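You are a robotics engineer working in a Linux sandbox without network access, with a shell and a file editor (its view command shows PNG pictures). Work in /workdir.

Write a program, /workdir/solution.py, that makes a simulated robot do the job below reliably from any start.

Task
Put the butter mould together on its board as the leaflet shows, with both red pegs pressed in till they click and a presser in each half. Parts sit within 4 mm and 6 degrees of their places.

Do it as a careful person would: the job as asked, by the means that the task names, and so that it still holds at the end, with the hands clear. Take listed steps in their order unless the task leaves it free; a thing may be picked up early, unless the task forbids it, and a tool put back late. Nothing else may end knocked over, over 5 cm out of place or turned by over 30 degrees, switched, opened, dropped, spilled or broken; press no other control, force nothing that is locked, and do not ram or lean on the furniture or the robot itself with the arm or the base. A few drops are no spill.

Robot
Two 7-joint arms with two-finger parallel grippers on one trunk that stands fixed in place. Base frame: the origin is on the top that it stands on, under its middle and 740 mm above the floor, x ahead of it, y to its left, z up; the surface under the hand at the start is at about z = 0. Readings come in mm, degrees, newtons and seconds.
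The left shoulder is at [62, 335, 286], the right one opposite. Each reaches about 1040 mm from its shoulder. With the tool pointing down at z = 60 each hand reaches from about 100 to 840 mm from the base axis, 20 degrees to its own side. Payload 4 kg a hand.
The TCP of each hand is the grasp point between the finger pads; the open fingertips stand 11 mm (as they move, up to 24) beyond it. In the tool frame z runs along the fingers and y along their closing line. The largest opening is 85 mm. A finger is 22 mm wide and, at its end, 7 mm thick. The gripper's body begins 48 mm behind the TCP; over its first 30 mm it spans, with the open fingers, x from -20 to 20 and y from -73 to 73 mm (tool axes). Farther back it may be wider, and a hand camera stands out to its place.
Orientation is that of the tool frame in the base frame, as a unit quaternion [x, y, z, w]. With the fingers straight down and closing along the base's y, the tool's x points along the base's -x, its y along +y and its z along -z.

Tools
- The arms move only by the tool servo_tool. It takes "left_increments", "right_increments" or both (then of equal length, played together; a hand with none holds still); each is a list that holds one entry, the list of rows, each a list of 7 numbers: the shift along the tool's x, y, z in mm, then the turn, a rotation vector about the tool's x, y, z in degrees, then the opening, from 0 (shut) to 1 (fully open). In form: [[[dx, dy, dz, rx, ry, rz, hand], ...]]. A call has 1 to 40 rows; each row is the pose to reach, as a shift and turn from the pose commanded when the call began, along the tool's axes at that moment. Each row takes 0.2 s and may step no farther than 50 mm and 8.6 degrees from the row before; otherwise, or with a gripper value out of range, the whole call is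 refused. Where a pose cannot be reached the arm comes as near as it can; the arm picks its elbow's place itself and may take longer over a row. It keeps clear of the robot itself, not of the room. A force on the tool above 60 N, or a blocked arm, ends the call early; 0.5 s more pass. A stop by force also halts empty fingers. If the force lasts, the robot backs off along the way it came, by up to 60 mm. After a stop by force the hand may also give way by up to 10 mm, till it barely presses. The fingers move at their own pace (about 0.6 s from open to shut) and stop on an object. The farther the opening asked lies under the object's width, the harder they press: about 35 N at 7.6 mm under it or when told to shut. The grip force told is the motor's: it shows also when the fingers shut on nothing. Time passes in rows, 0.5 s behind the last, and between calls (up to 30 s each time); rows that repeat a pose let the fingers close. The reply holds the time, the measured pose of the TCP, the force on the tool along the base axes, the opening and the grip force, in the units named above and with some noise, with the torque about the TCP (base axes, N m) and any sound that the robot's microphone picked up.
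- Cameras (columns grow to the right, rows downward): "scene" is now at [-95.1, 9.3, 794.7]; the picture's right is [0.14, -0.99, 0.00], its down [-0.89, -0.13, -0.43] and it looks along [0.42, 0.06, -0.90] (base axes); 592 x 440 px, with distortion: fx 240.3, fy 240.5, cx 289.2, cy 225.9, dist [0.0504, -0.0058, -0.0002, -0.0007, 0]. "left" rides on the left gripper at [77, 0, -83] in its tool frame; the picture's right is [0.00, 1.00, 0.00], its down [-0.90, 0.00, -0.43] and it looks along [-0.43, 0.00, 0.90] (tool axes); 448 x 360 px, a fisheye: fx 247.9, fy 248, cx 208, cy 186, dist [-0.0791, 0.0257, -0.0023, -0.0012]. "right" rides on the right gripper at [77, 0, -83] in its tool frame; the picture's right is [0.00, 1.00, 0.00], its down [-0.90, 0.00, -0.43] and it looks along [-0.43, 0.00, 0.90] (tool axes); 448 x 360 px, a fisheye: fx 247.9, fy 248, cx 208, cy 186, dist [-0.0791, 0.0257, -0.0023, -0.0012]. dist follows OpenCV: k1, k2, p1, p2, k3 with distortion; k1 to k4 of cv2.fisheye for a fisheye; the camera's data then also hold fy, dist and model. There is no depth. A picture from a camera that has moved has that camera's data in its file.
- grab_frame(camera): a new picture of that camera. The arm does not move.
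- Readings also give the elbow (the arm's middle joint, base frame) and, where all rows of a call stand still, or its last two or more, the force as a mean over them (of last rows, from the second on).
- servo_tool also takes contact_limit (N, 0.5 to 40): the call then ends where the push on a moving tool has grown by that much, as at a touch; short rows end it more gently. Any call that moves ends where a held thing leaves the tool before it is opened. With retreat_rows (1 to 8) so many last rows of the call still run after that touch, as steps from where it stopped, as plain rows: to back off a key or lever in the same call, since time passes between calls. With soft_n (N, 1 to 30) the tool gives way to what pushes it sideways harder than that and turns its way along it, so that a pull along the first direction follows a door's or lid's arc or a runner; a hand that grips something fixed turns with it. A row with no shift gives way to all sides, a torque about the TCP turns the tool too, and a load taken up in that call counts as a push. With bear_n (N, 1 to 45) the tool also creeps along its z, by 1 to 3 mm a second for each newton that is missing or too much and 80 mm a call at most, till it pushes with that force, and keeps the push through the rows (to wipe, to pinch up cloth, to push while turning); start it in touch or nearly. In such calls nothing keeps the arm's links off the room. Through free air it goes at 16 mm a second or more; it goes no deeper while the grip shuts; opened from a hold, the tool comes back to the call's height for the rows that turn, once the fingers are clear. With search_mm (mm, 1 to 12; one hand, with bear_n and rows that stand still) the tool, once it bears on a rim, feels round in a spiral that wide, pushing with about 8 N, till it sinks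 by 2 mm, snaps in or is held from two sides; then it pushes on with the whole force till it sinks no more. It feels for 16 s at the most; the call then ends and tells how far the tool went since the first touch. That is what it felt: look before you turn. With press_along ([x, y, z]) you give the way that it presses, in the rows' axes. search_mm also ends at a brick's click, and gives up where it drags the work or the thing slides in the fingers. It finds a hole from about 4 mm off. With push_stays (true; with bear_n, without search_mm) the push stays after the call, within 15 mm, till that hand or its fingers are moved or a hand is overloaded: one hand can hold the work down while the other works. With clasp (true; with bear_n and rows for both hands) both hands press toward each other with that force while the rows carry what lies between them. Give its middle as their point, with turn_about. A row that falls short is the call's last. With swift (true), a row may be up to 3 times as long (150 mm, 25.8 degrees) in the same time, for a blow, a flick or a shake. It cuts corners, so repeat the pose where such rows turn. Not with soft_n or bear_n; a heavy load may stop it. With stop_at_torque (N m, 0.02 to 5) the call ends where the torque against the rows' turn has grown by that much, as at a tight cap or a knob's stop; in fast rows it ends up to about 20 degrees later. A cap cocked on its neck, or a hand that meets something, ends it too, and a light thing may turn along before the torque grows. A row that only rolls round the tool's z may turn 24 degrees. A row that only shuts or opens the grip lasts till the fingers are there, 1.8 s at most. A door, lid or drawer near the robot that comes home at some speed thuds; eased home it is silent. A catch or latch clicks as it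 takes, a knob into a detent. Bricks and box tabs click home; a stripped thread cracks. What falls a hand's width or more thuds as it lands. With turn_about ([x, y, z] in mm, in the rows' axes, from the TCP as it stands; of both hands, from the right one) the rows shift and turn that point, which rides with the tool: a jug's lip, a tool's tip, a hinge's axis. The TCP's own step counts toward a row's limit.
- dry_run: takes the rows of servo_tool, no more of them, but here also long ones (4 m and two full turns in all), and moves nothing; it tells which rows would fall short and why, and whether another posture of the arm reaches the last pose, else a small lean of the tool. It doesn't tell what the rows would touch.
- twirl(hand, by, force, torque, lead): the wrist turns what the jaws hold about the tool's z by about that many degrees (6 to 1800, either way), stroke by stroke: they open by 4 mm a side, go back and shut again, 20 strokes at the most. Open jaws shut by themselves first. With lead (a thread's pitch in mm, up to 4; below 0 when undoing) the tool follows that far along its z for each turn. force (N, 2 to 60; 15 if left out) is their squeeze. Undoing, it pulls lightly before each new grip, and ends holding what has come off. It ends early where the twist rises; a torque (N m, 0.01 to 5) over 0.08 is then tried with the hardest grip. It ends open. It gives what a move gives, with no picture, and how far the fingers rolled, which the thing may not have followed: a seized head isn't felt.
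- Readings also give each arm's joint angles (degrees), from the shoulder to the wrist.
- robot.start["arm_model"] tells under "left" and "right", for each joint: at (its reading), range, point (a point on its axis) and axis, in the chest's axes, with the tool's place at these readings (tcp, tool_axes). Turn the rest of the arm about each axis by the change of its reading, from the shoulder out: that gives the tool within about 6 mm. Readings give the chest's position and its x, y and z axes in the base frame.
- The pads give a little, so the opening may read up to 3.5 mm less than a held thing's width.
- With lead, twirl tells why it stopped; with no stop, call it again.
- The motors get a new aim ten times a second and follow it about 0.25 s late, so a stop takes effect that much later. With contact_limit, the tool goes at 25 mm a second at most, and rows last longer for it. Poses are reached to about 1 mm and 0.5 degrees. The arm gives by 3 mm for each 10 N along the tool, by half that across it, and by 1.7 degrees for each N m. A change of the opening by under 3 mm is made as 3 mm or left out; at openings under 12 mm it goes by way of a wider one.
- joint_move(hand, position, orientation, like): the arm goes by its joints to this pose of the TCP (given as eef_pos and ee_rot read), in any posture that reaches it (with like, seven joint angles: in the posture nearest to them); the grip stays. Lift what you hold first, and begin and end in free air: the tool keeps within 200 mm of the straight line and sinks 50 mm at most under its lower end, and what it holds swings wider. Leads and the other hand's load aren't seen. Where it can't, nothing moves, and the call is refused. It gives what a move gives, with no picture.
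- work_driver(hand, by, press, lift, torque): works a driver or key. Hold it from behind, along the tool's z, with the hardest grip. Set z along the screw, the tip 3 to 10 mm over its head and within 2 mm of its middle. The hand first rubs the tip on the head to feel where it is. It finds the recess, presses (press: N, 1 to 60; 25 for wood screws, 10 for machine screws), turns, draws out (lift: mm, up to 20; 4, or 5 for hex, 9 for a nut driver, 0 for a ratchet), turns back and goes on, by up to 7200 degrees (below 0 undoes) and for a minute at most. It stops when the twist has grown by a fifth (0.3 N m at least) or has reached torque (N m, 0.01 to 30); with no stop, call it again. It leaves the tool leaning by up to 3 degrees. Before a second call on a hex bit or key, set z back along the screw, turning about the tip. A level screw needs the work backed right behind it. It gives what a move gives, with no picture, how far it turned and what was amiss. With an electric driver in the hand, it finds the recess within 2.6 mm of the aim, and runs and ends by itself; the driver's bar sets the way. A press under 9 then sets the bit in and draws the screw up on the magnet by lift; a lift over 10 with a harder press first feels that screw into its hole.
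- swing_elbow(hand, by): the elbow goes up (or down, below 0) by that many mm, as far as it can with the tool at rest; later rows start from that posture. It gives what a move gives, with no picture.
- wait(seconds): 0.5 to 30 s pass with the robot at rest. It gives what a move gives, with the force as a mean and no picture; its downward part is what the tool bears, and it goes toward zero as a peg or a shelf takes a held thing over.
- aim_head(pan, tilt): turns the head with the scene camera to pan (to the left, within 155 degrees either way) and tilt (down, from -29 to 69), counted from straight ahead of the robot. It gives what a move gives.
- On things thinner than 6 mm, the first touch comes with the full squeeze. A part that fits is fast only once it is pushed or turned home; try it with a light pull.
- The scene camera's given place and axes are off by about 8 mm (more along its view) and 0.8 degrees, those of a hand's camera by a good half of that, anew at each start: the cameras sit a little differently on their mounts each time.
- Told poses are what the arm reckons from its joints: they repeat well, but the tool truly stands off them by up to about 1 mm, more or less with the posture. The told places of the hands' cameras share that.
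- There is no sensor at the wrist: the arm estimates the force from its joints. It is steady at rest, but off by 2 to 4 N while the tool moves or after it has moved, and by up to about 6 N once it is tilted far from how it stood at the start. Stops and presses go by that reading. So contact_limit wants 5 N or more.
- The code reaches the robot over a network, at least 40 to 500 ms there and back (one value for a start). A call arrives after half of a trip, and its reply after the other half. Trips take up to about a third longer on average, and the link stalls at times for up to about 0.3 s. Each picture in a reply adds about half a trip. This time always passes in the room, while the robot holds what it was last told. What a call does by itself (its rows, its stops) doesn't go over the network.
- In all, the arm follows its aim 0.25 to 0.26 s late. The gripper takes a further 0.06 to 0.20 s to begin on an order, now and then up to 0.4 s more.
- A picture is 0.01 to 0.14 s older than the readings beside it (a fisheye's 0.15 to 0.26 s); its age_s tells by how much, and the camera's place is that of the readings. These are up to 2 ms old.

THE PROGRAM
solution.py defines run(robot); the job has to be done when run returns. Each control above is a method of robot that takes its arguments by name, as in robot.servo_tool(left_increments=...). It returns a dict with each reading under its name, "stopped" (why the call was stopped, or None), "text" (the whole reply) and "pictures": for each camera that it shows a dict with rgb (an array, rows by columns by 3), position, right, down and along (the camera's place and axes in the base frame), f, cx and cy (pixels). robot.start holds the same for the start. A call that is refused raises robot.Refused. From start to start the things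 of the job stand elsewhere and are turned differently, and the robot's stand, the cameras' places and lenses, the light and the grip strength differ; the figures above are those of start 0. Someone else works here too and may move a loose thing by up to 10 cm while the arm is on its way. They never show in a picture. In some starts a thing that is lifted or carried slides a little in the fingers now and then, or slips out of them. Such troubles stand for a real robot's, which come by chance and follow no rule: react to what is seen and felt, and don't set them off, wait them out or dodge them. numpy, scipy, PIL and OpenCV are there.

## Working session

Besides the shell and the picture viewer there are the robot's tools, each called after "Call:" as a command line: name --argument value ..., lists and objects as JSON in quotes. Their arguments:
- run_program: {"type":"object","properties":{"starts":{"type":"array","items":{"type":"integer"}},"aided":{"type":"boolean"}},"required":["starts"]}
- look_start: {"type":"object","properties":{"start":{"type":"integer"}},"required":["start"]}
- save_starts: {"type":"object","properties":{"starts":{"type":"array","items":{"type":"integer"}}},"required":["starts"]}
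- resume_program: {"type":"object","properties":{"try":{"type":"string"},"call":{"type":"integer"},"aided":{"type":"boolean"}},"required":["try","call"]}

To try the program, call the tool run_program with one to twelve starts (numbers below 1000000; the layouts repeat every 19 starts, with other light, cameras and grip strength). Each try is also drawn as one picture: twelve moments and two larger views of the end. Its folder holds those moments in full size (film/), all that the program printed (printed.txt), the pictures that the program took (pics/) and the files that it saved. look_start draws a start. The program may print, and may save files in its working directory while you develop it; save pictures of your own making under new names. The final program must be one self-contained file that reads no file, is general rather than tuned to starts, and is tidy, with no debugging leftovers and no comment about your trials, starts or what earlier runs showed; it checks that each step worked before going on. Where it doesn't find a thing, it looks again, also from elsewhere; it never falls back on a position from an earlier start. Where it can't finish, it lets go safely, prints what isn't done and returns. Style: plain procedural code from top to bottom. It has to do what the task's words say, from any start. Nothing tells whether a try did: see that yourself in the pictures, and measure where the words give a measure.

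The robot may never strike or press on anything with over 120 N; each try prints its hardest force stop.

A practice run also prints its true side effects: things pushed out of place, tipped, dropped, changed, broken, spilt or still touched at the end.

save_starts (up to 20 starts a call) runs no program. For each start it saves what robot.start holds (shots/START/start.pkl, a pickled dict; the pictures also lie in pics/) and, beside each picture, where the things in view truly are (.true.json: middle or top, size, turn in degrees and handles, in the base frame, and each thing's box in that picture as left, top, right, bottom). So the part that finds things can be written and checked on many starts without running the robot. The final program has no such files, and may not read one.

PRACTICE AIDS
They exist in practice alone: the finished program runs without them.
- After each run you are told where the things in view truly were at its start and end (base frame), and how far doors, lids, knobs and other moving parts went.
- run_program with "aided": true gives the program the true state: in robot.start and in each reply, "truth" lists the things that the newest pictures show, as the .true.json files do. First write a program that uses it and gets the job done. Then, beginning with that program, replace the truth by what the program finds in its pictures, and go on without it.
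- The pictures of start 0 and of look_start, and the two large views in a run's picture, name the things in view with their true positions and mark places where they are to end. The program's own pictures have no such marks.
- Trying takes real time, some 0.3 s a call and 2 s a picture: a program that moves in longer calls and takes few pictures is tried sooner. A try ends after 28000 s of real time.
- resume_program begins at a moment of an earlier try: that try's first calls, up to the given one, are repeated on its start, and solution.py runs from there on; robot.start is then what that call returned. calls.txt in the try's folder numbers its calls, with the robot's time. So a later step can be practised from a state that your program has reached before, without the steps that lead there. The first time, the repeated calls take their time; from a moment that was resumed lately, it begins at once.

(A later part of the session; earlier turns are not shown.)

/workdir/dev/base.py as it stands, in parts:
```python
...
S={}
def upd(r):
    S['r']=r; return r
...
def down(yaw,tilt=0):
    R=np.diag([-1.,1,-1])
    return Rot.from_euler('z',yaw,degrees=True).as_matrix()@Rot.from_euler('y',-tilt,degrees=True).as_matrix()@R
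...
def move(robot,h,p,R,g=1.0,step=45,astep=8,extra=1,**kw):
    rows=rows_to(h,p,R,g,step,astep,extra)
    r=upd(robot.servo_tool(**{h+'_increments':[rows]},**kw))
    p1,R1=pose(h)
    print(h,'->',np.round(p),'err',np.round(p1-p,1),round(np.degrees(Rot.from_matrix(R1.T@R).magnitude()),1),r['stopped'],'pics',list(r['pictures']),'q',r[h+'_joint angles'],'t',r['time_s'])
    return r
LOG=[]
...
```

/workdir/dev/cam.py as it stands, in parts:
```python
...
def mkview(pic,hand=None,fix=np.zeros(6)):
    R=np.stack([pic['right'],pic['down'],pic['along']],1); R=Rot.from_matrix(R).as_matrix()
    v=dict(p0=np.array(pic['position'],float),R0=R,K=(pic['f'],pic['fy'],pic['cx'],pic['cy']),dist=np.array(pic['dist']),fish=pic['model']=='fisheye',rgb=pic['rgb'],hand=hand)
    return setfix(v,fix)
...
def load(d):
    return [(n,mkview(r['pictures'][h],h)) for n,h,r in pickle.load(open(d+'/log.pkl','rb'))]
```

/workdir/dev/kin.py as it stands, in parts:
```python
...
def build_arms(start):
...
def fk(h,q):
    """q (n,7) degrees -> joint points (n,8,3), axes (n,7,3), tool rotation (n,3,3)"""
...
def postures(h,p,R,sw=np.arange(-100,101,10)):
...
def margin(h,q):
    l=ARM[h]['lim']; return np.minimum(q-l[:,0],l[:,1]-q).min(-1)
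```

View /workdir/dev/m.png

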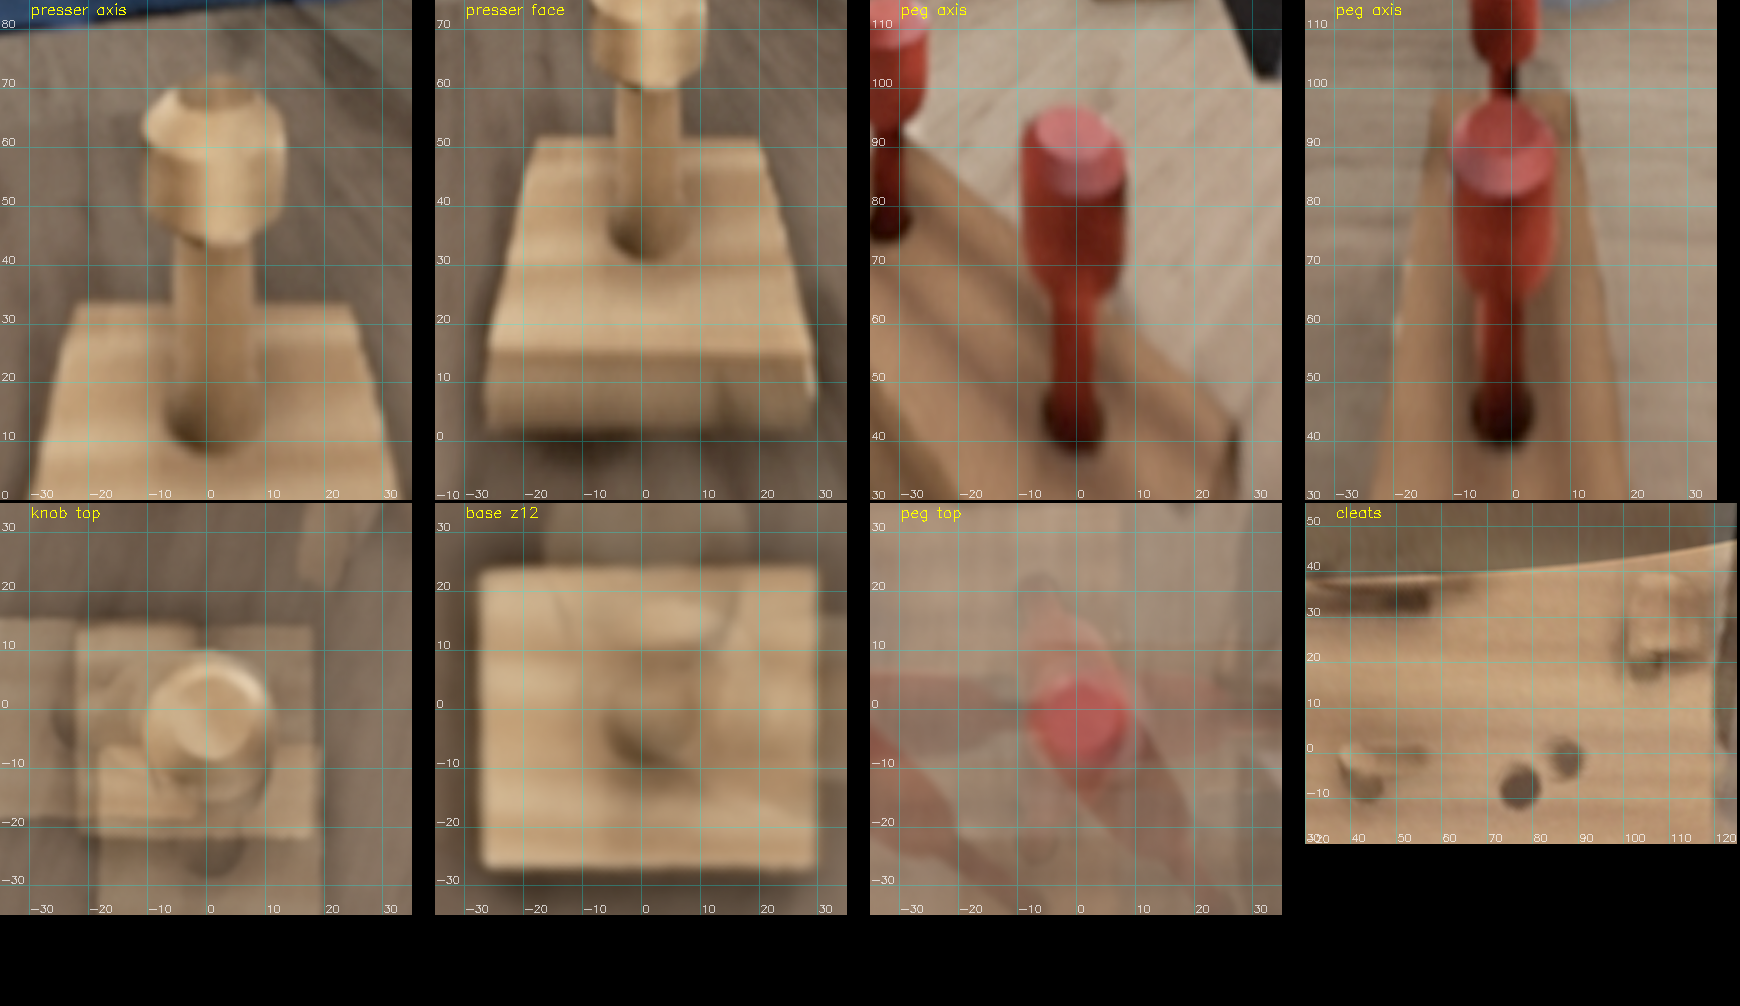

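```bash
mkdir -p /workdir/src; cd /workdir; cat > src/a_head.py <<'E'
"""Puts the butter mould together on its board, in the leaflet's order.

Every part is found by fitting the edges of its shape to the cameras' pictures: before it is taken,
while it is held, over its place and after it is let go. Lengths are mm, angles degrees, and a pose
is a 4 x 4 matrix in the base frame.
"""
import cv2
import numpy as np
from scipy.optimize import least_squares
from scipy.spatial import cKDTree
from scipy.spatial.transform import Rotation

HANDS = ("left", "right")
X, Y, Z = np.eye(3)


# ---------------------------------------------------------------- poses

def pose(position=(0, 0, 0), rotation=np.eye(3)):
    T = np.eye(4)
    T[:3, :3], T[:3, 3] = rotation, position
    return T


def turn(axis, degrees):
    return pose(rotation=Rotation.from_rotvec(np.asarray(axis, float) * degrees, degrees=True).as_matrix())


def flat(x, y, z=0.0, yaw=0.0):
    return pose((x, y, z)) @ turn(Z, yaw)


def inv(T):
    return pose(-T[:3, :3].T @ T[:3, 3], T[:3, :3].T)


def apply(T, points):
    return np.asarray(points, float) @ T[:3, :3].T + T[:3, 3]


def twist(T):
    """The shift and the rotation vector of a pose, as six numbers."""
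    return np.r_[T[:3, 3], Rotation.from_matrix(T[:3, :3]).as_rotvec(degrees=True)]


def untwist(six):
    return pose(six[:3]) @ turn(six[3:6], 1.0)


def gap(A, B):
    """The distance and the angle between two poses."""
    six = twist(inv(A) @ B)
    return np.linalg.norm(six[:3]), np.linalg.norm(six[3:])


def yaw_of(T):
    return np.degrees(np.arctan2(T[1, 0], T[0, 0]))


def unit(v):
    return v / (np.linalg.norm(v, axis=-1, keepdims=True) + 1e-12)

E
cat > src/b_shapes.py <<'E'

# ---------------------------------------------------------------- shapes
# An edge is (from, to, normal of one face, normal of the other, is a crease). A solid is a box
# (low corner, high corner) or an upright cylinder (x, y, radius, bottom, top).

def slab_edges(profile, half):
    """A profile in x and z (anticlockwise), drawn out along y."""
    corners = [np.array([x, 0.0, z]) for x, z in profile]
    normals = [unit(np.cross(b - a, Y)) * -1 for a, b in zip(corners, corners[1:] + corners[:1])]
    edges = []
    for i, a in enumerate(corners):
        b = corners[(i + 1) % len(corners)]
        edges.append((a - half * Y, a + half * Y, normals[i - 1], normals[i], True))
        edges += [(a + s * half * Y, b + s * half * Y, normals[i], s * Y, True) for s in (-1, 1)]
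    return edges


def box_edges(length, width, bottom, top):
    h = length / 2
    return slab_edges([(-h, bottom), (h, bottom), (h, top), (-h, top)], width / 2)


def turned_edges(profile, x=0.0, sides=24):
    """A profile in radius and z (the solid on its left), turned about an upright axis."""
    angles = np.arange(sides + 1) * 2 * np.pi / sides
    spokes = np.column_stack([np.cos(angles), np.sin(angles), 0 * angles])
    middles = unit(spokes[:-1] + spokes[1:])
    steps = np.diff(np.array(profile, float), axis=0)
    edges = []
    for k in range(sides):
        normals = [[unit(dz * middles[j] - dr * Z) for dr, dz in steps] for j in (k - 1, k)]
        ring = [[x * X + r * spokes[j] + z * Z for r, z in profile] for j in (k, k + 1)]
        for i, (dr, dz) in enumerate(steps):
            if abs(dz) > 3:
                edges.append((ring[0][i], ring[0][i + 1], normals[0][i], normals[1][i], False))
            if i and normals[1][i - 1] @ normals[1][i] < 0.95:
                edges.append((ring[0][i], ring[1][i], normals[1][i - 1], normals[1][i], True))
    return edges


def hole_edges(x, radius, z):
    return turned_edges([(radius + 1, z), (radius, z), (radius - 1, z - 1)], x, 16)


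def notched(length, height, notches, depth, bevel):
    """The profile of a board with notches (middle, width) in its lower edge, and its boxes in x and z."""
    profile, boxes, x = [(-length / 2, 0)], [(-length / 2, depth, length / 2, height)], -length / 2
    for middle, width in notches:
        a, b = middle - width / 2, middle + width / 2
        profile += [(a - bevel, 0), (a, bevel), (a, depth), (b, depth), (b, bevel), (b + bevel, 0)]
        boxes.append((x, 0, a, depth + 1))
        x = b
    boxes.append((x, 0, length / 2, depth + 1))
    return profile + [(length / 2, 0), (length / 2, height), (-length / 2, height)], boxes


def shape(edges, boxes, cylinders=(), wood=None, step=2.0):
    """Points along the edges and on the faces, with the solids that hide them."""
    rows = []
    for a, b, n1, n2, crease in edges:
        count = max(1, int(np.linalg.norm(b - a) / step))
        rows += [np.r_[a + (b - a) * (k + 0.5) / count, unit(b - a), n1, n2, crease] for k in range(count)]
    rows = np.array(rows).reshape(-1, 13)
    boxes, cylinders = np.array(boxes, float).reshape(-1, 2, 3), np.array(cylinders, float).reshape(-1, 5)
    hulls = np.concatenate([boxes, np.array([[(x - r, y - r, z0), (x + r, y + r, z1)]
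                                             for x, y, r, z0, z1 in cylinders]).reshape(-1, 2, 3)])
    low, high = hulls[:, 0].min(0), hulls[:, 1].max(0)
    return dict(points=rows[:, :3], along=rows[:, 3:6], n1=rows[:, 6:9], n2=rows[:, 9:12], crease=rows[:, 12] > 0,
                boxes=boxes, cylinders=cylinders, hulls=hulls, low=low, high=high, middle=(low + high) / 2,
                radius=np.linalg.norm(high - low) / 2, wood=wood)


def block(length, width, bottom, top, x=0.0, y=0.0):
    return (x - length / 2, y - width / 2, bottom), (x + length / 2, y + width / 2, top)


def board_shape(length, thickness, height, notches, depth, wood, notches_up=False, extra=()):
    profile, boxes = notched(length, height, notches, depth, 2.3)
    if notches_up:
        profile = [(x, height - z) for x, z in profile[::-1]]
        boxes = [(x0, height - z1, x1, height - z0) for x0, z0, x1, z1 in boxes]
    return shape(slab_edges(profile, thickness / 2) + list(extra),
                 [((x0, -thickness / 2, z0), (x1, thickness / 2, z1)) for x0, z0, x1, z1 in boxes], wood=wood)


BOARD_TOP, PLATE_TOP, WALL_TOP = 19.0, 34.0, 75.0
END_X, SIDE_Y, HALF_X, PEG_SHAFT = 75.5, 32.0, 34.75, 66.0
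SLOTS = [(-SIDE_Y, 13.2), (SIDE_Y, 13.2)]
CLEATS = [block(32, 8, 18, 27, x, y) for x in (-40, 40) for y in (-43, 43)] \
    + [block(9, 18, 18, 27, x, y) for x in (-106, 106) for y in (-SIDE_Y, SIDE_Y)]
SHAPES = {
    "board": shape(box_edges(240, 140, 0, BOARD_TOP) + hole_edges(-END_X, 4.8, BOARD_TOP)
                   + hole_edges(END_X, 4.8, BOARD_TOP), [block(240, 140, 0, BOARD_TOP)] + CLEATS,
                   wood="pine", step=3.0),
    "plate": shape(box_edges(125, 51, 0, 15), [block(125, 51, 0, 15)], wood="light"),
    "side": board_shape(200, 12, 56, [(-END_X, 23.2), (0, 11.2), (END_X, 23.2)], 28, "light", notches_up=True),
    "end": board_shape(108, 22, 56, SLOTS, 28.5, "dark", extra=hole_edges(0, 6.0, 56)),
    "divider": board_shape(108, 10, 41, SLOTS, 13.5, "dark"),
    "peg": shape(turned_edges([(0, 0), (3, 0), (4, 2), (4, PEG_SHAFT), (9, PEG_SHAFT), (9, 84), (6, 88), (0, 88)]),
                 [], [(0, 0, 4, 0, PEG_SHAFT + 1), (0, 0, 9, PEG_SHAFT, 84), (0, 0, 6.5, 83, 88)], wood="red"),
    "presser": shape(box_edges(57, 50, 0, 12)
                     + turned_edges([(7, 12), (7, 48), (12, 52), (12, 63), (7, 68), (0, 68)]),
                     [block(57, 50, 0, 12)], [(0, 0, 7, 11, 68), (0, 0, 12, 52, 63)], wood="light"),
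    "rack": shape(box_edges(140, 156, 0, 8), [block(140, 156, 0, 8)]
                  + [block(40, 6, 7, 20, 0, y + s * 9.5) for y in (-52, 0, 52) for s in (-1, 1)], wood="brown", step=3.0),
    "block": shape(box_edges(40, 90, 0, 46), [block(40, 90, 0, 46)], wood="brown"),
}


def finger_reach(width):
    """How far the fingertips stand beyond the TCP at this opening."""
    return 11.0 + 54.0 * (np.sqrt(1 - ((width / 2 - 5.1) / 57.15) ** 2) - 0.756)


def gripper_outline(width):
    """The gripper as its own camera sees it, a little too large."""
    tip, y = finger_reach(width), width / 2
    boxes = [((-34, -45, -150), (34, 45, -60))]
    for x, y0, y1, z0, z1 in ((12.5, y - 0.3, y + 9, tip - 39, tip + 1.5), (13, y + 3, y + 16, tip - 50, tip - 14),
                              (20, y + 1, y + 33, tip - 62, tip - 36), (21, min(y, 8), y + 36, -90, tip - 58)):
        boxes += [((-x, y0, z0), (x, y1, z1)), ((-x, -y1, z0), (x, -y0, z1))]
    return shape([], boxes)


def ray_entries(form, T, origin, rays, shrink=0.0):
    """How far along each ray it first enters the shape; infinite where it misses."""
    o, d = apply(inv(T), origin), rays @ T[:3, :3]
    d = np.where(np.abs(d) < 1e-9, 1e-9, d)
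    first = np.full(len(d), np.inf)
    to_middle = form["middle"] - o
    near = to_middle @ to_middle - (d @ to_middle) ** 2 < form["radius"] ** 2
    d, spans = d[near], []
    for low, high in form["boxes"]:
        a, b = (low + shrink - o) / d, (high - shrink - o) / d
        spans.append((np.minimum(a, b).max(1), np.maximum(a, b).min(1)))
    for x, y, radius, bottom, top in form["cylinders"]:
        c, flat_square = o[:2] - (x, y), (d[:, :2] ** 2).sum(1)
        middle = -(d[:, :2] @ c) / flat_square
        square = middle ** 2 - (c @ c - (radius - shrink) ** 2) / flat_square
        half = np.sign(square) * np.sqrt(np.abs(square))
        a, b = (bottom + shrink - o[2]) / d[:, 2], (top - shrink - o[2]) / d[:, 2]
        spans.append((np.maximum(middle - half, np.minimum(a, b)), np.minimum(middle + half, np.maximum(a, b))))
    first[near] = np.min([np.where((a < b) & (b > 0), a, np.inf) for a, b in spans], axis=0)
    return first

E
cat > src/c_vision.py <<'E'

# ---------------------------------------------------------------- pictures

def make_view(picture, camera, mount=np.zeros(6), tool=None, width=85.0):
    """A picture with its camera's data; mount is how far the camera sits off its told place."""
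    axes = Rotation.from_matrix(np.column_stack([picture["right"], picture["down"], picture["along"]])).as_matrix()
    told = pose(picture["position"], axes)
    rgb = np.asarray(picture["rgb"])[..., :3]
    r, g, b = np.moveaxis(rgb.astype(np.float32), 2, 0)
    view = dict(camera=camera, told=told, T=told @ untwist(mount), rgb=rgb, tool=tool, width=width,
                focal=np.array([picture["f"], picture.get("fy", picture["f"])]),
                centre=np.array([picture["cx"], picture["cy"]]), dist=np.array(picture.get("dist", np.zeros(5))),
                fisheye=picture.get("model") == "fisheye",
                signal=np.dstack([(r + g + b) / 3, 1.6 * (r - g), 1.6 * (g - b)]),
                hiders=[] if tool is None else [(gripper_outline(width), tool)])
    return view


def lens(view, square):
    k = view["dist"]
    if view["fisheye"]:
        return 1 + square * (k[0] + square * (k[1] + square * (k[2] + square * k[3])))
    return 1 + square * (k[0] + square * k[1])


def project(view, points):
    c = (points - view["T"][:3, 3]) @ view["T"][:3, :3]
    side = np.hypot(c[..., 0], c[..., 1]) + 1e-9
    r = np.minimum(np.arctan2(side, c[..., 2]), 1.5)
    r = r if view["fisheye"] else np.tan(np.minimum(r, 1.1))
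    return view["centre"] + view["focal"] * c[..., :2] * (r * lens(view, r * r) / side)[..., None]


def rays_of(view, pixels):
    n = (pixels - view["centre"]) / view["focal"]
    bent = np.linalg.norm(n, axis=-1) + 1e-9
    r = bent
    for _ in range(6):
        r = bent / lens(view, r * r)
    r = r if view["fisheye"] else np.arctan(r)
    return np.concatenate([n * (np.sin(r) / bent)[..., None], np.cos(r)[..., None]], -1) @ view["T"][:3, :3].T


def on_level(view, pixels, z=0.0):
    rays, origin = rays_of(view, pixels), view["T"][:3, 3]
    return origin + rays * ((z - origin[2]) / np.minimum(rays[..., 2], -1e-3))[..., None]


def in_frame(view, pixels, border=4):
    height, width = view["rgb"].shape[:2]
    inside = (pixels > border).all(-1) & (pixels < (width - 1 - border, height - 1 - border)).all(-1)
    if view["fisheye"]:
        inside &= np.linalg.norm((pixels - view["centre"]) / view["focal"], axis=-1) < 0.95
    return inside


def sample(image, pixels, interpolation=cv2.INTER_LINEAR):
    """The image at these pixels, which have two leading axes."""
    return cv2.remap(image, np.ascontiguousarray(pixels, np.float32), None, interpolation,
                     borderMode=cv2.BORDER_REPLICATE)


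def unhidden(view, points, solids):
    origin = view["T"][:3, 3]
    reach = np.linalg.norm(points - origin, axis=1)
    rays = (points - origin) / reach[:, None]
    seen = in_frame(view, project(view, points))
    for form, T in solids + view["hiders"]:
        seen[seen] = ray_entries(form, T, origin, rays[seen], 0.4) > reach[seen] - 0.3
    return seen


def visible_edges(view, pieces, T, others):
    """The edge points of rigidly joined pieces (shape, pose in T) that a view shows, in T's frame."""
    eye = apply(inv(T), view["T"][:3, 3])
    points, along, outline = [], [], []
    for form, P in pieces:
        to_eye = apply(inv(P), eye) - form["points"]
        a, b = (to_eye * form["n1"]).sum(1) > 0, (to_eye * form["n2"]).sum(1) > 0
        keep = (a != b) | (a & form["crease"])
        points.append(apply(P, form["points"][keep]))
        along.append(form["along"][keep] @ P[:3, :3].T)
        outline.append((a != b)[keep])
    points, along, outline = np.vstack(points), np.vstack(along), np.concatenate(outline)
    world = apply(T, points)
    seen = unhidden(view, world, [(form, T @ P) for form, P in pieces] + others)
    points, along, outline, world = points[seen], along[seen], outline[seen], world[seen]
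    pixels = project(view, world)
    tangent = project(view, world + along @ T[:3, :3].T) - pixels
    weight = np.minimum(2 * np.linalg.norm(tangent, axis=1), 2.5) / 2.5 * np.where(outline, 1.0, 0.5)
    tangent = unit(tangent)
    normal = tangent[:, ::-1] * (1, -1)
    crowded = np.zeros(len(points), bool)
    if len(points):
        i, j = cKDTree(pixels).query_pairs(4.0, output_type="ndarray").T
        apart = np.abs(((pixels[i] - pixels[j]) * normal[i]).sum(1))
        close = (np.abs((normal[i] * normal[j]).sum(1)) > 0.95) & (apart > 0.7) & (apart < 3.0)
        crowded[i[close]] = crowded[j[close]] = True
    return dict(points=points, pixels=pixels, normal=normal, weight=weight, crowded=crowded)


def pixel_motion(view, T, points):
    """How the pixels of T's points move with a small twist in T's own frame: (point, 2, 6)."""
    moved = np.stack([points] + [apply(untwist(0.1 * six), points) for six in np.eye(6)])
    pixels = project(view, apply(T, moved))
    return np.moveaxis(pixels[1:] - pixels[0], 0, 2) / 0.1


def edge_profiles(view, pixels, normal, span):
    """The contrast across each edge point, every half pixel out to the span on both sides."""
    steps = np.arange(-span - 1, span + 1.1, 0.5)
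    line = pixels[:, None] + steps[:, None] * normal[:, None]
    aside = (normal[:, ::-1] * (1, -1))[:, None]
    colours = sum(sample(view["signal"], line + s * aside, cv2.INTER_CUBIC) for s in (-1.2, 0, 1.2)) / 3
    slope = (colours[:, 4:] - colours[:, :-4] + colours[:, 3:-1] - colours[:, 1:-3]) / 3
    return steps[2:-2], np.linalg.norm(slope, axis=2) / (colours[..., 0].mean(1, keepdims=True) + 25)


def nearest_edges(view, edges, reach):
    """For each edge point the offset to the likeliest edge in the picture, and how clear that is."""
    steps, contrast = edge_profiles(view, edges["pixels"], edges["normal"], np.ceil(2 * reach + 1))
    before, here, after = contrast[:, :-2], contrast[:, 1:-1], contrast[:, 2:]
    merit = np.where((here > before) & (here >= after), here, 0) * np.exp(-0.5 * (steps[1:-1] / reach) ** 2)
    pick = (np.arange(len(merit)), merit.argmax(1))
    before, here, after = before[pick], here[pick], after[pick]
    offset = steps[1:-1][pick[1]] + 0.25 * (before - after) / np.minimum(before + after - 2 * here, -1e-9)
    found = merit[pick] > 0
    return np.where(found, offset, 9.0), np.where(found, here ** 2 / (here ** 2 + 0.035 ** 2), 0)


def fit_pose(pieces, T, views, others, slack, prior=None, axes=np.eye(3), reaches=(3, 2, 1.5, 1, 1, 1)):
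    """Moves rigid pieces till their edges lie on those of the pictures.

    slack is how far (three shifts, three turns about the pieces' middle, along axes) the pose may lie
    off the prior. Gives the pose, the share of its visible edges that are confirmed, and their amount.
    """
    prior = T if prior is None else prior
    pivot = pose(apply(pieces[0][1], pieces[0][0]["middle"]), prior[:3, :3].T @ axes)
    pieces = [(form, inv(pivot) @ P) for form, P in pieces]
    T, prior, stiffness = T @ pivot, prior @ pivot, 1 / np.maximum(slack, 1e-3) ** 2
    confirmed = amount = 0.0
    for reach in reaches:
        rows, offsets, weights = [np.zeros((0, 6))], [[]], [[]]
        confirmed = amount = 0.0
        for view in views:
            edges = visible_edges(view, pieces, T, others)
            if len(edges["points"]) < 5:
                continue
            offset, clear = nearest_edges(view, edges, reach)
            rows.append(np.einsum("ni,nij->nj", edges["normal"], pixel_motion(view, T, edges["points"])))
            offsets.append(offset)
            weights.append(clear * edges["weight"] * np.where(edges["crowded"], 0.15, 1.0))
            confirmed += (edges["weight"] * clear * (np.abs(offset) < np.where(edges["crowded"], 2.2, 1.2))).sum()
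            amount += edges["weight"].sum()
        rows, offsets, weights = np.vstack(rows), np.concatenate(offsets), np.concatenate(weights)
        step, drift = np.zeros(6), twist(inv(prior) @ T)
        for _ in range(4):
            w = weights / (1 + ((offsets - rows @ step) / (0.6 * reach)) ** 2) ** 2
            step = np.linalg.solve((rows.T * w) @ rows + np.diag(stiffness), rows.T @ (w * offsets) - stiffness * drift)
        T = T @ untwist(step)
    return T @ inv(pivot), confirmed / max(amount, 1e-9), amount

E
cat > dev/lib.py <<'E'
import glob,pickle,json,sys,time
for _f in sorted(glob.glob('/workdir/src/[a-y]_*.py')): exec(compile(open(_f).read(),_f,'exec'))
np.set_printoptions(precision=2,suppress=True,linewidth=200)
CAMT=pose((77,0,-83),Rotation.from_matrix(np.column_stack([(0,1,0),(-.902,0,-.4316),(-.4316,0,.902)])).as_matrix())
def draw(view,items,others=[],sc=2,crop=None,grip=False,gain=1.0):
    im=cv2.resize(view['rgb'][:,:,::-1],None,fx=sc,fy=sc,interpolation=cv2.INTER_CUBIC)
    if gain!=1: im=(255*(im/255)**(1/gain)).astype(np.uint8)
    allp=[]
    if grip:
        uv=np.stack(np.meshgrid(np.arange(448),np.arange(360)),-1).reshape(-1,2).astype(float)
        f,T=view['hiders'][0]; m=np.isfinite(ray_entries(f,T,view['T'][:3,3],rays_of(view,uv))).reshape(360,448)
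        m=cv2.resize(m.astype(np.uint8),None,fx=sc,fy=sc,interpolation=cv2.INTER_NEAREST); im[cv2.morphologyEx(m,cv2.MORPH_GRADIENT,np.ones((2,2)))>0]=(255,0,255)
    for k,(pieces,T) in enumerate(items):
        oth=others+[(f,TT@P) for j,(pc,TT) in enumerate(items) if j!=k for f,P in pc]
        e=visible_edges(view,pieces,T,oth)
        if len(e['points'])<1: continue
        off,cl=nearest_edges(view,e,1)
        for p,o,c,cr in zip(e['pixels'],off,cl,e['crowded']):
            col=(255,200,0) if cr else (0,255,0) if abs(o)<1.2 and c>.3 else (0,0,255)
            q=((p+.5)*sc-.5); cv2.circle(im,(int(round(q[0]*16)),int(round(q[1]*16))),12,col,-1,cv2.LINE_AA,4)
        allp.append(e['pixels'])
    if crop and allp:
        a=np.vstack(allp); c=((a.min(0)+a.max(0))/2*sc).astype(int); im=cv2.copyMakeBorder(im,crop,crop,crop,crop,0)[c[1]+crop//2:c[1]+crop//2+crop,c[0]+crop//2:c[0]+crop//2+crop]
    return im
def stack(ims,cols,out='/workdir/dev/m.png',labels=None):
    H=max(i.shape[0] for i in ims);W=max(i.shape[1] for i in ims)
    ims=[cv2.copyMakeBorder(i,0,H-i.shape[0]+2,0,W-i.shape[1]+2,0) for i in ims]
    for i,l in zip(ims,labels or []): cv2.putText(i,str(l),(3,14),0,.5,(0,255,255),1)
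    while len(ims)%cols: ims.append(np.zeros_like(ims[0]))
    cv2.imwrite(out,np.vstack([np.hstack(ims[i:i+cols]) for i in range(0,len(ims),cols)]))
def one(k): return [(SHAPES[k],np.eye(4))]
E
cat > dev/t1.py <<'E'
exec(open('/workdir/dev/lib.py').read())
FX=pickle.load(open('dev/fix0.pkl','rb'))
V=[]
for n,h,r in pickle.load(open('runs/004_start0/log.pkl','rb')):
    p=r['pictures'][h]; v=make_view(p,h,FX.get(h,np.zeros(6)))
    if h!='scene': v=make_view(p,h,FX[h],v['told']@inv(CAMT),85)
    V.append(v)
TH=dict(board=('board',flat(184,118,0,82),range(9)),plate=('plate',flat(357,173,0,123),range(28,33)),s1=('side',flat(429,-217,8,-98),range(12,19)),s2=('side',flat(481,-224,8,-98),range(12,19)),
 div=('divider',flat(378,-209,8,-98),range(12,19)),rack=('rack',flat(429,-217,0,-98),range(12,19)),end=('end',flat(354,314,0,-107),range(33,38)),pr=('presser',flat(460,-399,0,17),range(23,28)),
 p1=('peg',flat(285,-345,6,0),range(19,23)),p2=('peg',flat(235,-348,6,0),range(19,23)),block=('block',flat(260,-347,0,-87),range(19,23)))
if __name__=='__main__':
  RES={}
  for n,(k,T,ix) in TH.items():
    oth=[(SHAPES[k2],T2) for m,(k2,T2,_) in TH.items() if m!=n]
    t=time.time(); A,q,am=fit_pose(one(k),T,[V[i] for i in ix],oth,np.array([20,20,5,2,2,20.])); RES[n]=(k,A)
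    print(n,twist(inv(T)@A),round(q,2),round(am),round(time.time()-t,2))
    for i in ix:
        B,q,am=fit_pose(one(k),A,[V[i]],oth,np.array([20,20,.01,.01,.01,20.]))
        print('     ',i,twist(inv(A)@B)[[0,1,5]],round(q,2),round(am))
  it=[(one(k),T) for k,T in RES.values()]
  stack([draw(V[i],it,grip=True) for i in (1,15,22,26)],2)
E
python3 dev/t1.py
```

```text
board [-0.47 -1.55  0.87 -0.13  0.02 -0.42] 0.86 2090 0.2
      0 [ 0.14 -0.12  0.03] 0.92 224
      1 [-0.03 -0.11  0.01] 0.92 224
      2 [-0.12 -0.32 -0.08] 0.93 240
      3 [ 0.1   0.08 -0.07] 0.91 238
      4 [-0.03  0.16 -0.01] 0.93 224
      5 [-0.28 -0.17 -0.01] 0.77 237
      6 [0.11 0.3  0.02] 0.79 236
      7 [ 0.11  0.31 -0.05] 0.7 222
      8 [-0.24 -0.12 -0.01] 0.83 245
plate [ 0.94 -0.8  -0.19 -0.22  0.14 -0.14] 0.95 958 0.09
      28 [0.02 0.1  0.06] 0.99 185
      29 [ 0.21 -0.08  0.15] 0.98 213
      30 [-0.31 -0.1   0.02] 0.93 174
      31 [0.   0.14 0.04] 0.92 211
      32 [-0.08 -0.05 -0.02] 0.98 174
s1 [ 0.48  1.57  0.04  0.11 -0.04 -0.34] 0.85 2108 0.22
      12 [ 0.47 -0.04 -0.05] 0.89 217
      13 [-0.07  0.08 -0.02] 0.88 216
      14 [-0.15  0.23 -0.04] 0.84 319
      15 [-0.27 -0.14 -0.04] 0.81 357
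      16 [ 0.19 -0.13  0.05] 0.85 342
      17 [ 0.2  -0.09 -0.05] 0.83 328
      18 [ 0.07  0.16 -0.02] 0.85 330
s2 [ 1.12  1.13  0.09  0.11 -0.04 -0.34] 0.85 1867 0.23
      12 [ 0.1   0.11 -0.01] 0.87 296
      13 [-0.11 -0.01  0.03] 0.85 294
      14 [ 0.07 -0.11  0.08] 0.91 216
      15 [-0.38 -0.21  0.06] 0.85 191
      16 [ 0.17 -0.1   0.03] 0.82 342
      17 [ 0.15 -0.05 -0.16] 0.84 263
      18 [-0.21  0.25  0.01] 0.86 265
div [ 0.89  1.17 -0.51  0.16 -0.09 -0.35] 0.84 1051 0.14
      12 [ 0.28 -0.05 -0.02] 0.88 139
      13 [ 0.03 -0.    0.16] 0.84 138
      14 [-0.24  0.01 -0.1 ] 0.87 157
      15 [-0.11  0.19  0.22] 0.91 166
      16 [ 0.63  0.1  -0.07] 0.85 112
      17 [ 0.29 -0.14  0.06] 0.79 170
      18 [ 0.19  0.   -0.13] 0.78 170
rack [ 0.18  1.69 -0.67 -0.04 -0.46 -0.28] 0.86 803 0.12
      12 [-0.15 -0.1   0.14] 0.85 123
      13 [0.04 0.13 0.  ] 0.82 123
      14 [ 0.52 -0.32 -0.26] 0.83 111
      15 [ 0.25  0.21 -0.42] 0.83 103
      16 [ 0.35  0.04 -0.06] 0.91 102
      17 [ 0.45  0.14 -0.01] 0.9 119
      18 [ 0.4   0.26 -0.3 ] 0.89 119
end [-1.11  0.33  0.09 -0.09  0.07 -0.21] 0.9 949 0.1
      33 [-0.02  0.22 -0.01] 0.92 151
      34 [ 0.04 -0.31 -0.11] 0.88 151
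      35 [0.03 0.1  0.07] 0.93 228
      36 [ 0.12 -0.41  0.05] 0.93 281
      37 [-0.    0.25  0.03] 0.91 138
pr [ 1.36 -1.58  0.9  -0.12 -0.35  0.04] 0.82 858 0.1
      23 [ 0.07 -0.06  0.49] 0.86 160
      24 [-0.28 -0.08 -0.19] 0.81 163
      25 [0.2  0.33 0.21] 0.75 194
      26 [ 0.17  0.09 -0.41] 0.75 197
      27 [-0.02  0.06  0.4 ] 0.88 144
p1 [ 1.08 -0.45  1.02  0.71 -0.12  0.01] 0.7 272 0.06
      19 [ 0.11 -0.21  2.21] 0.84 62
      20 [-0.08  0.22 -3.63] 0.85 60
      21 [0.72 0.45 8.18] 0.65 75
      22 [ 0.75 -1.14  2.6 ] 0.68 75
p2 [ 0.24 -0.37  1.03  0.35  0.48 -1.44] 0.76 251 0.05
      19 [-0.02 -0.45  4.09] 0.87 61
      20 [-0.26  0.48 -4.97] 0.87 61
      21 [1.68 0.17 3.11] 0.71 57
      22 [  1.87  -0.96 -10.94] 0.63 71
block [ 0.54  0.68 -0.4  -0.21  0.36  0.  ] 0.8 585 0.07
      19 [0.15 0.23 0.65] 0.77 139
      20 [-0.21  0.09 -0.06] 0.77 140
      21 [-0.1  -0.4  -0.12] 0.88 140
      22 [ 0.16 -0.01  0.02] 0.77 167
```

View /workdir/dev/m.png

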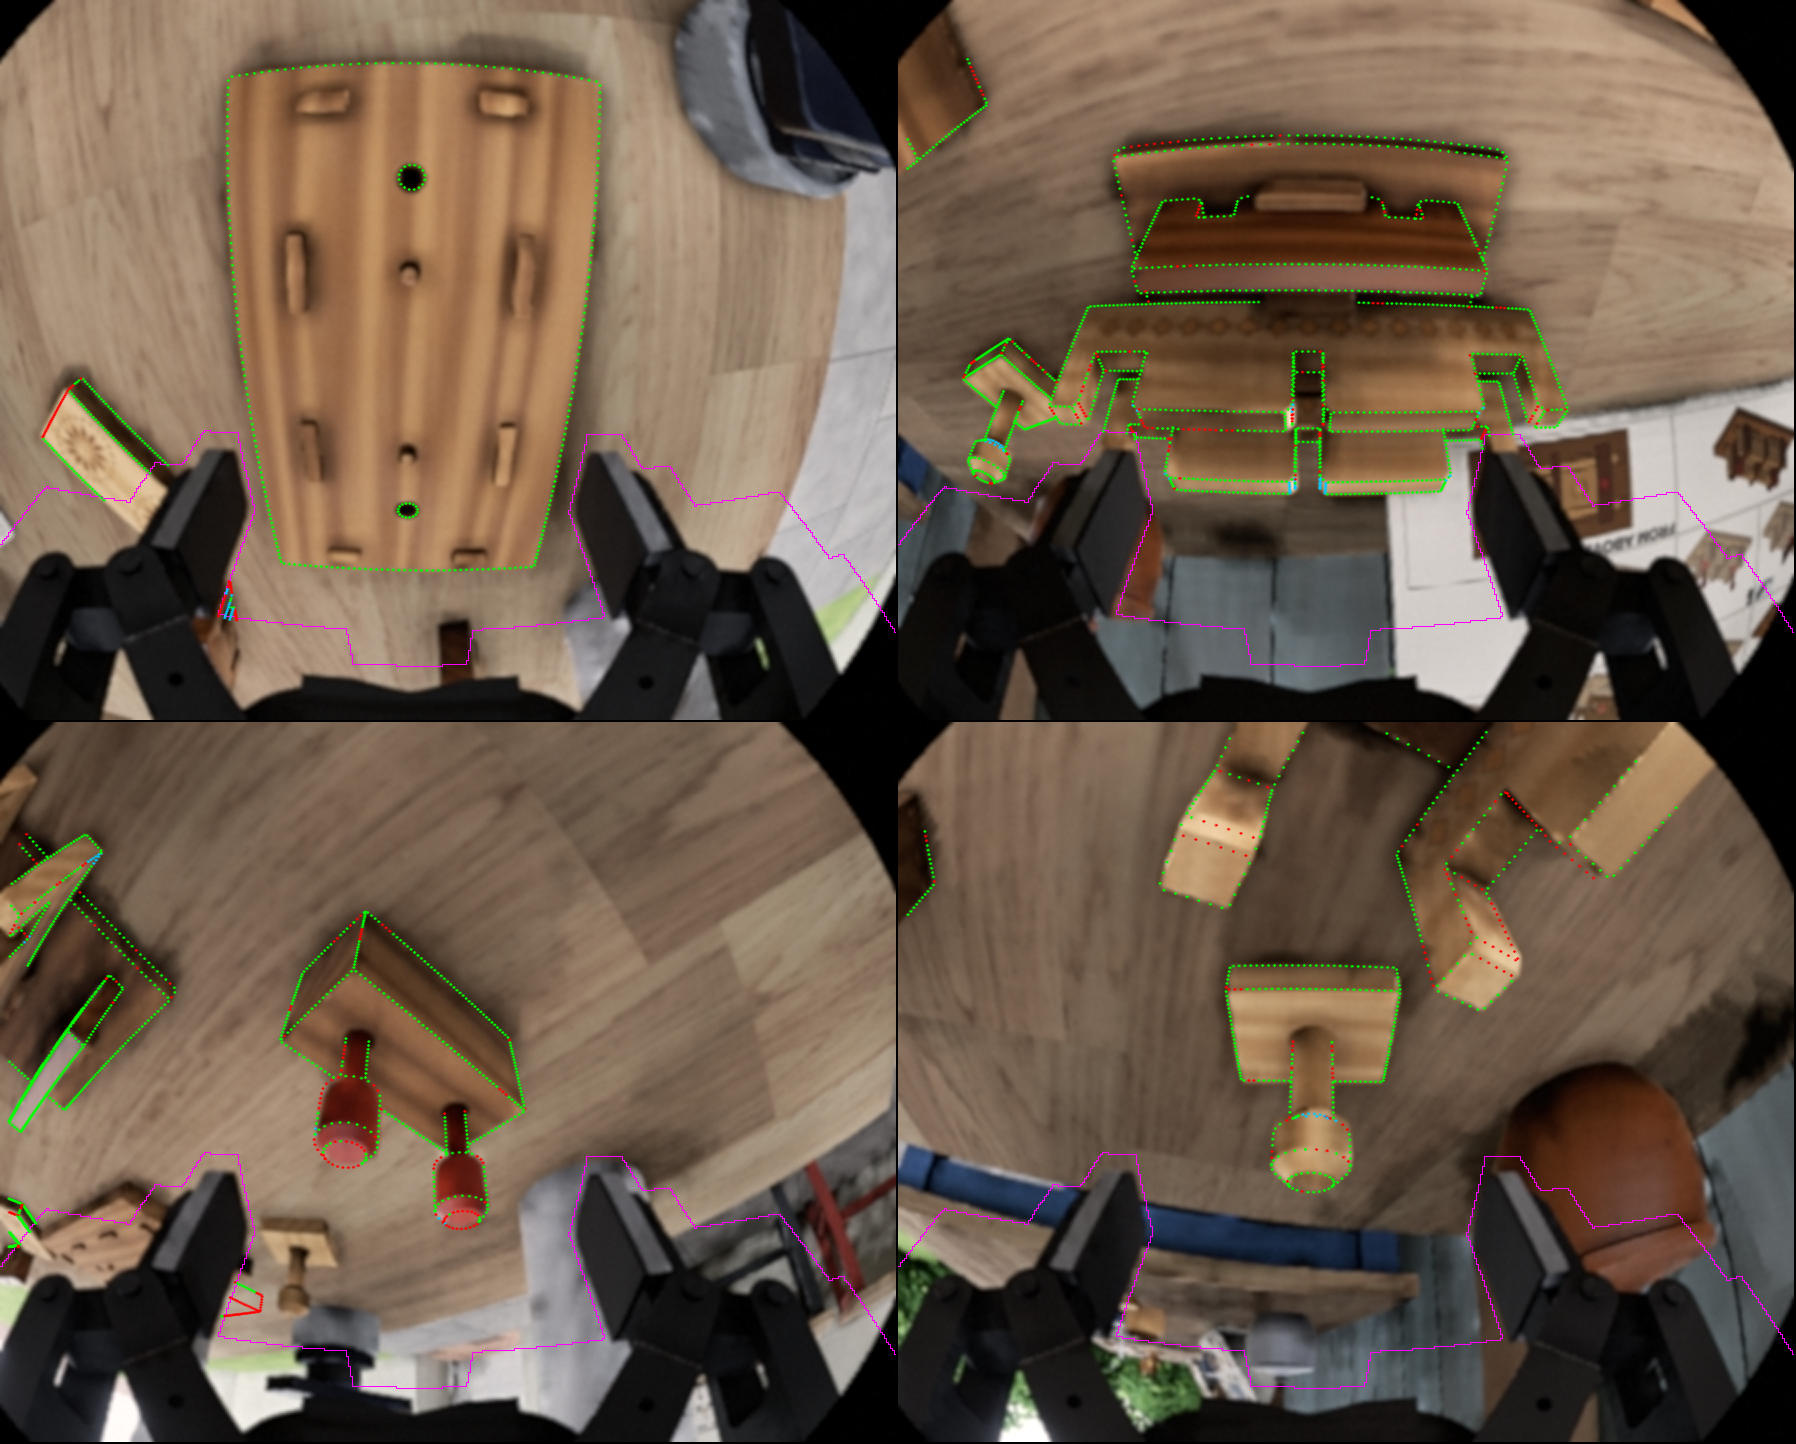

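```bash
cd /workdir; cat > dev/t2.py <<'E'
__name__='x'
exec(open('/workdir/dev/t1.py').read())
RES={}
for n,(k,T,ix) in TH.items():
    oth=[(SHAPES[k2],T2) for m,(k2,T2,_) in TH.items() if m!=n]
    RES[n]=fit_pose(one(k),T,[V[i] for i in ix],oth,np.array([20,20,5,2,2,20.]))[0]
def score(form,names,slack):
    s=0;a=0;zs=[]
    for n in names:
        oth=[(SHAPES[TH[m][0]],RES[m]) for m in TH if m!=n]; vs=[V[i] for i in TH[n][2]]
        T=fit_pose([(form,np.eye(4))],RES[n],vs,oth,slack,reaches=(1.5,1))[0]; zs.append(T[2,3])
        for v in vs:
            e=visible_edges(v,[(form,np.eye(4))],T,oth); o,c=nearest_edges(v,e,1.2)
            s+=(e['weight']*c*np.exp(-.5*(o/.6)**2)).sum(); a+=e['weight'].sum()
    return s/a,zs
def opt(mk,x,names,slack=np.array([5,5,3,1,1,5.]),steps=(.8,.4,.2)):
    x=np.array(x,float); b=score(mk(*x),names,slack)
    for st in steps:
        for i in range(len(x)):
            for sg in (1,-1):
                while 1:
                    y=x.copy(); y[i]+=sg*st; c=score(mk(*y),names,slack)
                    if c[0]>b[0]+1e-4: x,b=y,c
                    else: break
    print(names,x,b)
opt(lambda r,s,R,h,rt,c,cr: shape(turned_edges([(0,0),(r,0),(r,s),(R-cr,s),(R,s+c),(R,h),(rt,88),(0,88)]),[],[(0,0,r,0,s+1),(0,0,R,s+c,h),(0,0,rt,83,88)],step=1),[4,65,9,84,6,1.2,1.2],['p1','p2'])
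opt(lambda t,r,a,b,c,R,rt: shape(box_edges(57,50,0,t)+turned_edges([(r,t),(r,a),(R,b),(R,c),(rt,68),(0,68)]),[block(57,50,0,t)],[(0,0,r,11,68),(0,0,R,b,c)],step=1),[12,7,48,52,63,12,7],['pr'])
opt(lambda t,e,r,L,W: shape(box_edges(L,W,0,t)+hole_edges(-e,r,t)+hole_edges(e,r,t),[block(L,W,0,t)]+CLEATS,step=3.),[19,75.5,4.8,240,140],['board'])
def sd(e,w,w0,d,bv,L,t):
    profile,boxes=notched(L,56,[(-e,w),(0,w0),(e,w)],d,bv); height=56
    profile = [(x, height - z) for x, z in profile[::-1]]; boxes = [(x0, height - z1, x1, height - z0) for x0, z0, x1, z1 in boxes]
    return shape(slab_edges(profile,t/2),[((x0,-t/2,z0),(x1,t/2,z1)) for x0,z0,x1,z1 in boxes])
opt(sd,[75.5,23.2,11.2,28,2.3,200,12],['s1'],steps=(.4,.2))
def en(y,w,d,bv,r,L,t):
    profile,boxes=notched(L,56,[(-y,w),(y,w)],d,bv)
    return shape(slab_edges(profile,t/2)+hole_edges(0,r,56),[((x0,-t/2,z0),(x1,t/2,z1)) for x0,z0,x1,z1 in boxes])
opt(en,[32,13.2,28.5,2.3,6,108,22],['end'],steps=(.4,.2))
E
time python3 dev/t2.py
```

```text
['p1', 'p2'] [ 3.6 66.8  9.  85.2  5.8  2.2  1.4] (np.float64(0.6728427163405539), [np.float64(6.013890245219578), np.float64(6.023062064545364)])
['pr'] [12.8  6.6 47.6 50.2 62.6 12.   6.8] (np.float64(0.6637820745027292), [np.float64(0.7776178122500426)])
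['board'] [ 17.8  75.3   4.6 240.2 140.4] (np.float64(0.7192001547568874), [np.float64(1.8770614991401757)])
['s1'] [ 75.1  22.8  10.2  28.6   2.3 200.2  12.2] (np.float64(0.6951804841480071), [np.float64(8.059195613776978)])
['end'] [ 32.   13.2  28.5   2.9   6.4 107.6  21.4] (np.float64(0.7487205857493231), [np.float64(0.10443792775793526)])
real	0m23.221s
user	0m23.248s
sys	0m0.108s
```

```bash
cd /workdir; cat dev/base.py dev/kin.py > solution.py; cat >> solution.py <<'E'
CAM=np.array([77,0,-83.])
def goto(robot,h,p,R):
    p=np.array(p,float)
    qs=postures(h,p,R)
    if not len(qs): print('no ik'); return False
    pts,_,_=fk(h,qs); q0=np.array(S['r'][h+'_joint angles'])
    cost=-np.minimum(margin(h,qs),25)*3-pts[:,3,2]*0.3+np.abs(qs[:,4])*0.3+np.abs(qs[:,2])*0.3+np.abs(qs[:,0])*.1
    q=qs[np.argmin(cost)]
    try:
        r=upd(robot.joint_move(hand=h,position=list(map(float,p)),orientation=list(map(float,Rot.from_matrix(R).as_quat())),like=list(map(float,q))))
    except robot.Refused as e:
        print('refused',np.round(p),np.round(q),e); return False
    print('jm',h,np.round(p),np.round(q),r[h+'_joint angles'],np.round(pose(h)[0]-p,1),r['stopped'],r['time_s'])
    return True
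def shot(robot,h):
    r=robot.grab_frame(camera=h); r=dict(r); r['state']={k:v for k,v in S['r'].items() if k not in('pictures','truth')}
    LOG.append(('g',h,r)); pickle.dump(LOG,open('log.pkl','wb'))
def run(robot):
    upd(robot.start); build_arms(robot.start)
    goto(robot,'left',(380,150,280),down(90))
    goto(robot,'right',(380,-60,330),down(90,64.5))
    for yaw in (90,180):
        move(robot,'left',np.array([380,150,280.]),down(yaw),1.0,extra=2)
        for g in (1,.6,.26,.1):
            move(robot,'left',np.array([380,150,280.]),down(yaw),g,extra=5); print(S['r']['left_width'])
            shot(robot,'right')
            if yaw==180: shot(robot,'left')
    print(S['r']['text'])
    # precision of small moves
    move(robot,'right',np.array([380,-260,330.]),down(90,30))
    for k in range(3):
        print(upd(robot.wait(seconds=0.5))['left_eef_pos'],S['r']['left_ee_rot'],S['r']['left_ft_force'])
    for row in ([0,0,0,0,0,0],[0,0,0,0,0,0],[.3,0,0,0,0,0],[.3,0,0,0,0,0],[.3,0,0,0,0,0],[.3,0,0,0,0,0],[0,.5,0,0,0,0],[0,.5,0,0,0,0],[0,-.5,0,0,0,0],[0,-.5,0,0,0,0],[0,0,0,0,0,.3],[0,0,0,0,0,.3],[0,0,0,0,0,-.3],[0,0,10,0,0,0],[0,0,10,0,0,0],[0,0,10,0,0,0],[0,0,-30,0,0,0],[0,0,30,0,0,0],[0,0,-30,0,0,0]):
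        r=upd(robot.servo_tool(left_increments=[[row+[.1]]*2]))
        print(row,r['left_eef_pos'],np.round(Rot.from_matrix(down(180).T@pose('left')[1]).as_rotvec(degrees=True),2),r['left_ft_force'],r['time_s'])
E
```

```text
(no output)
```

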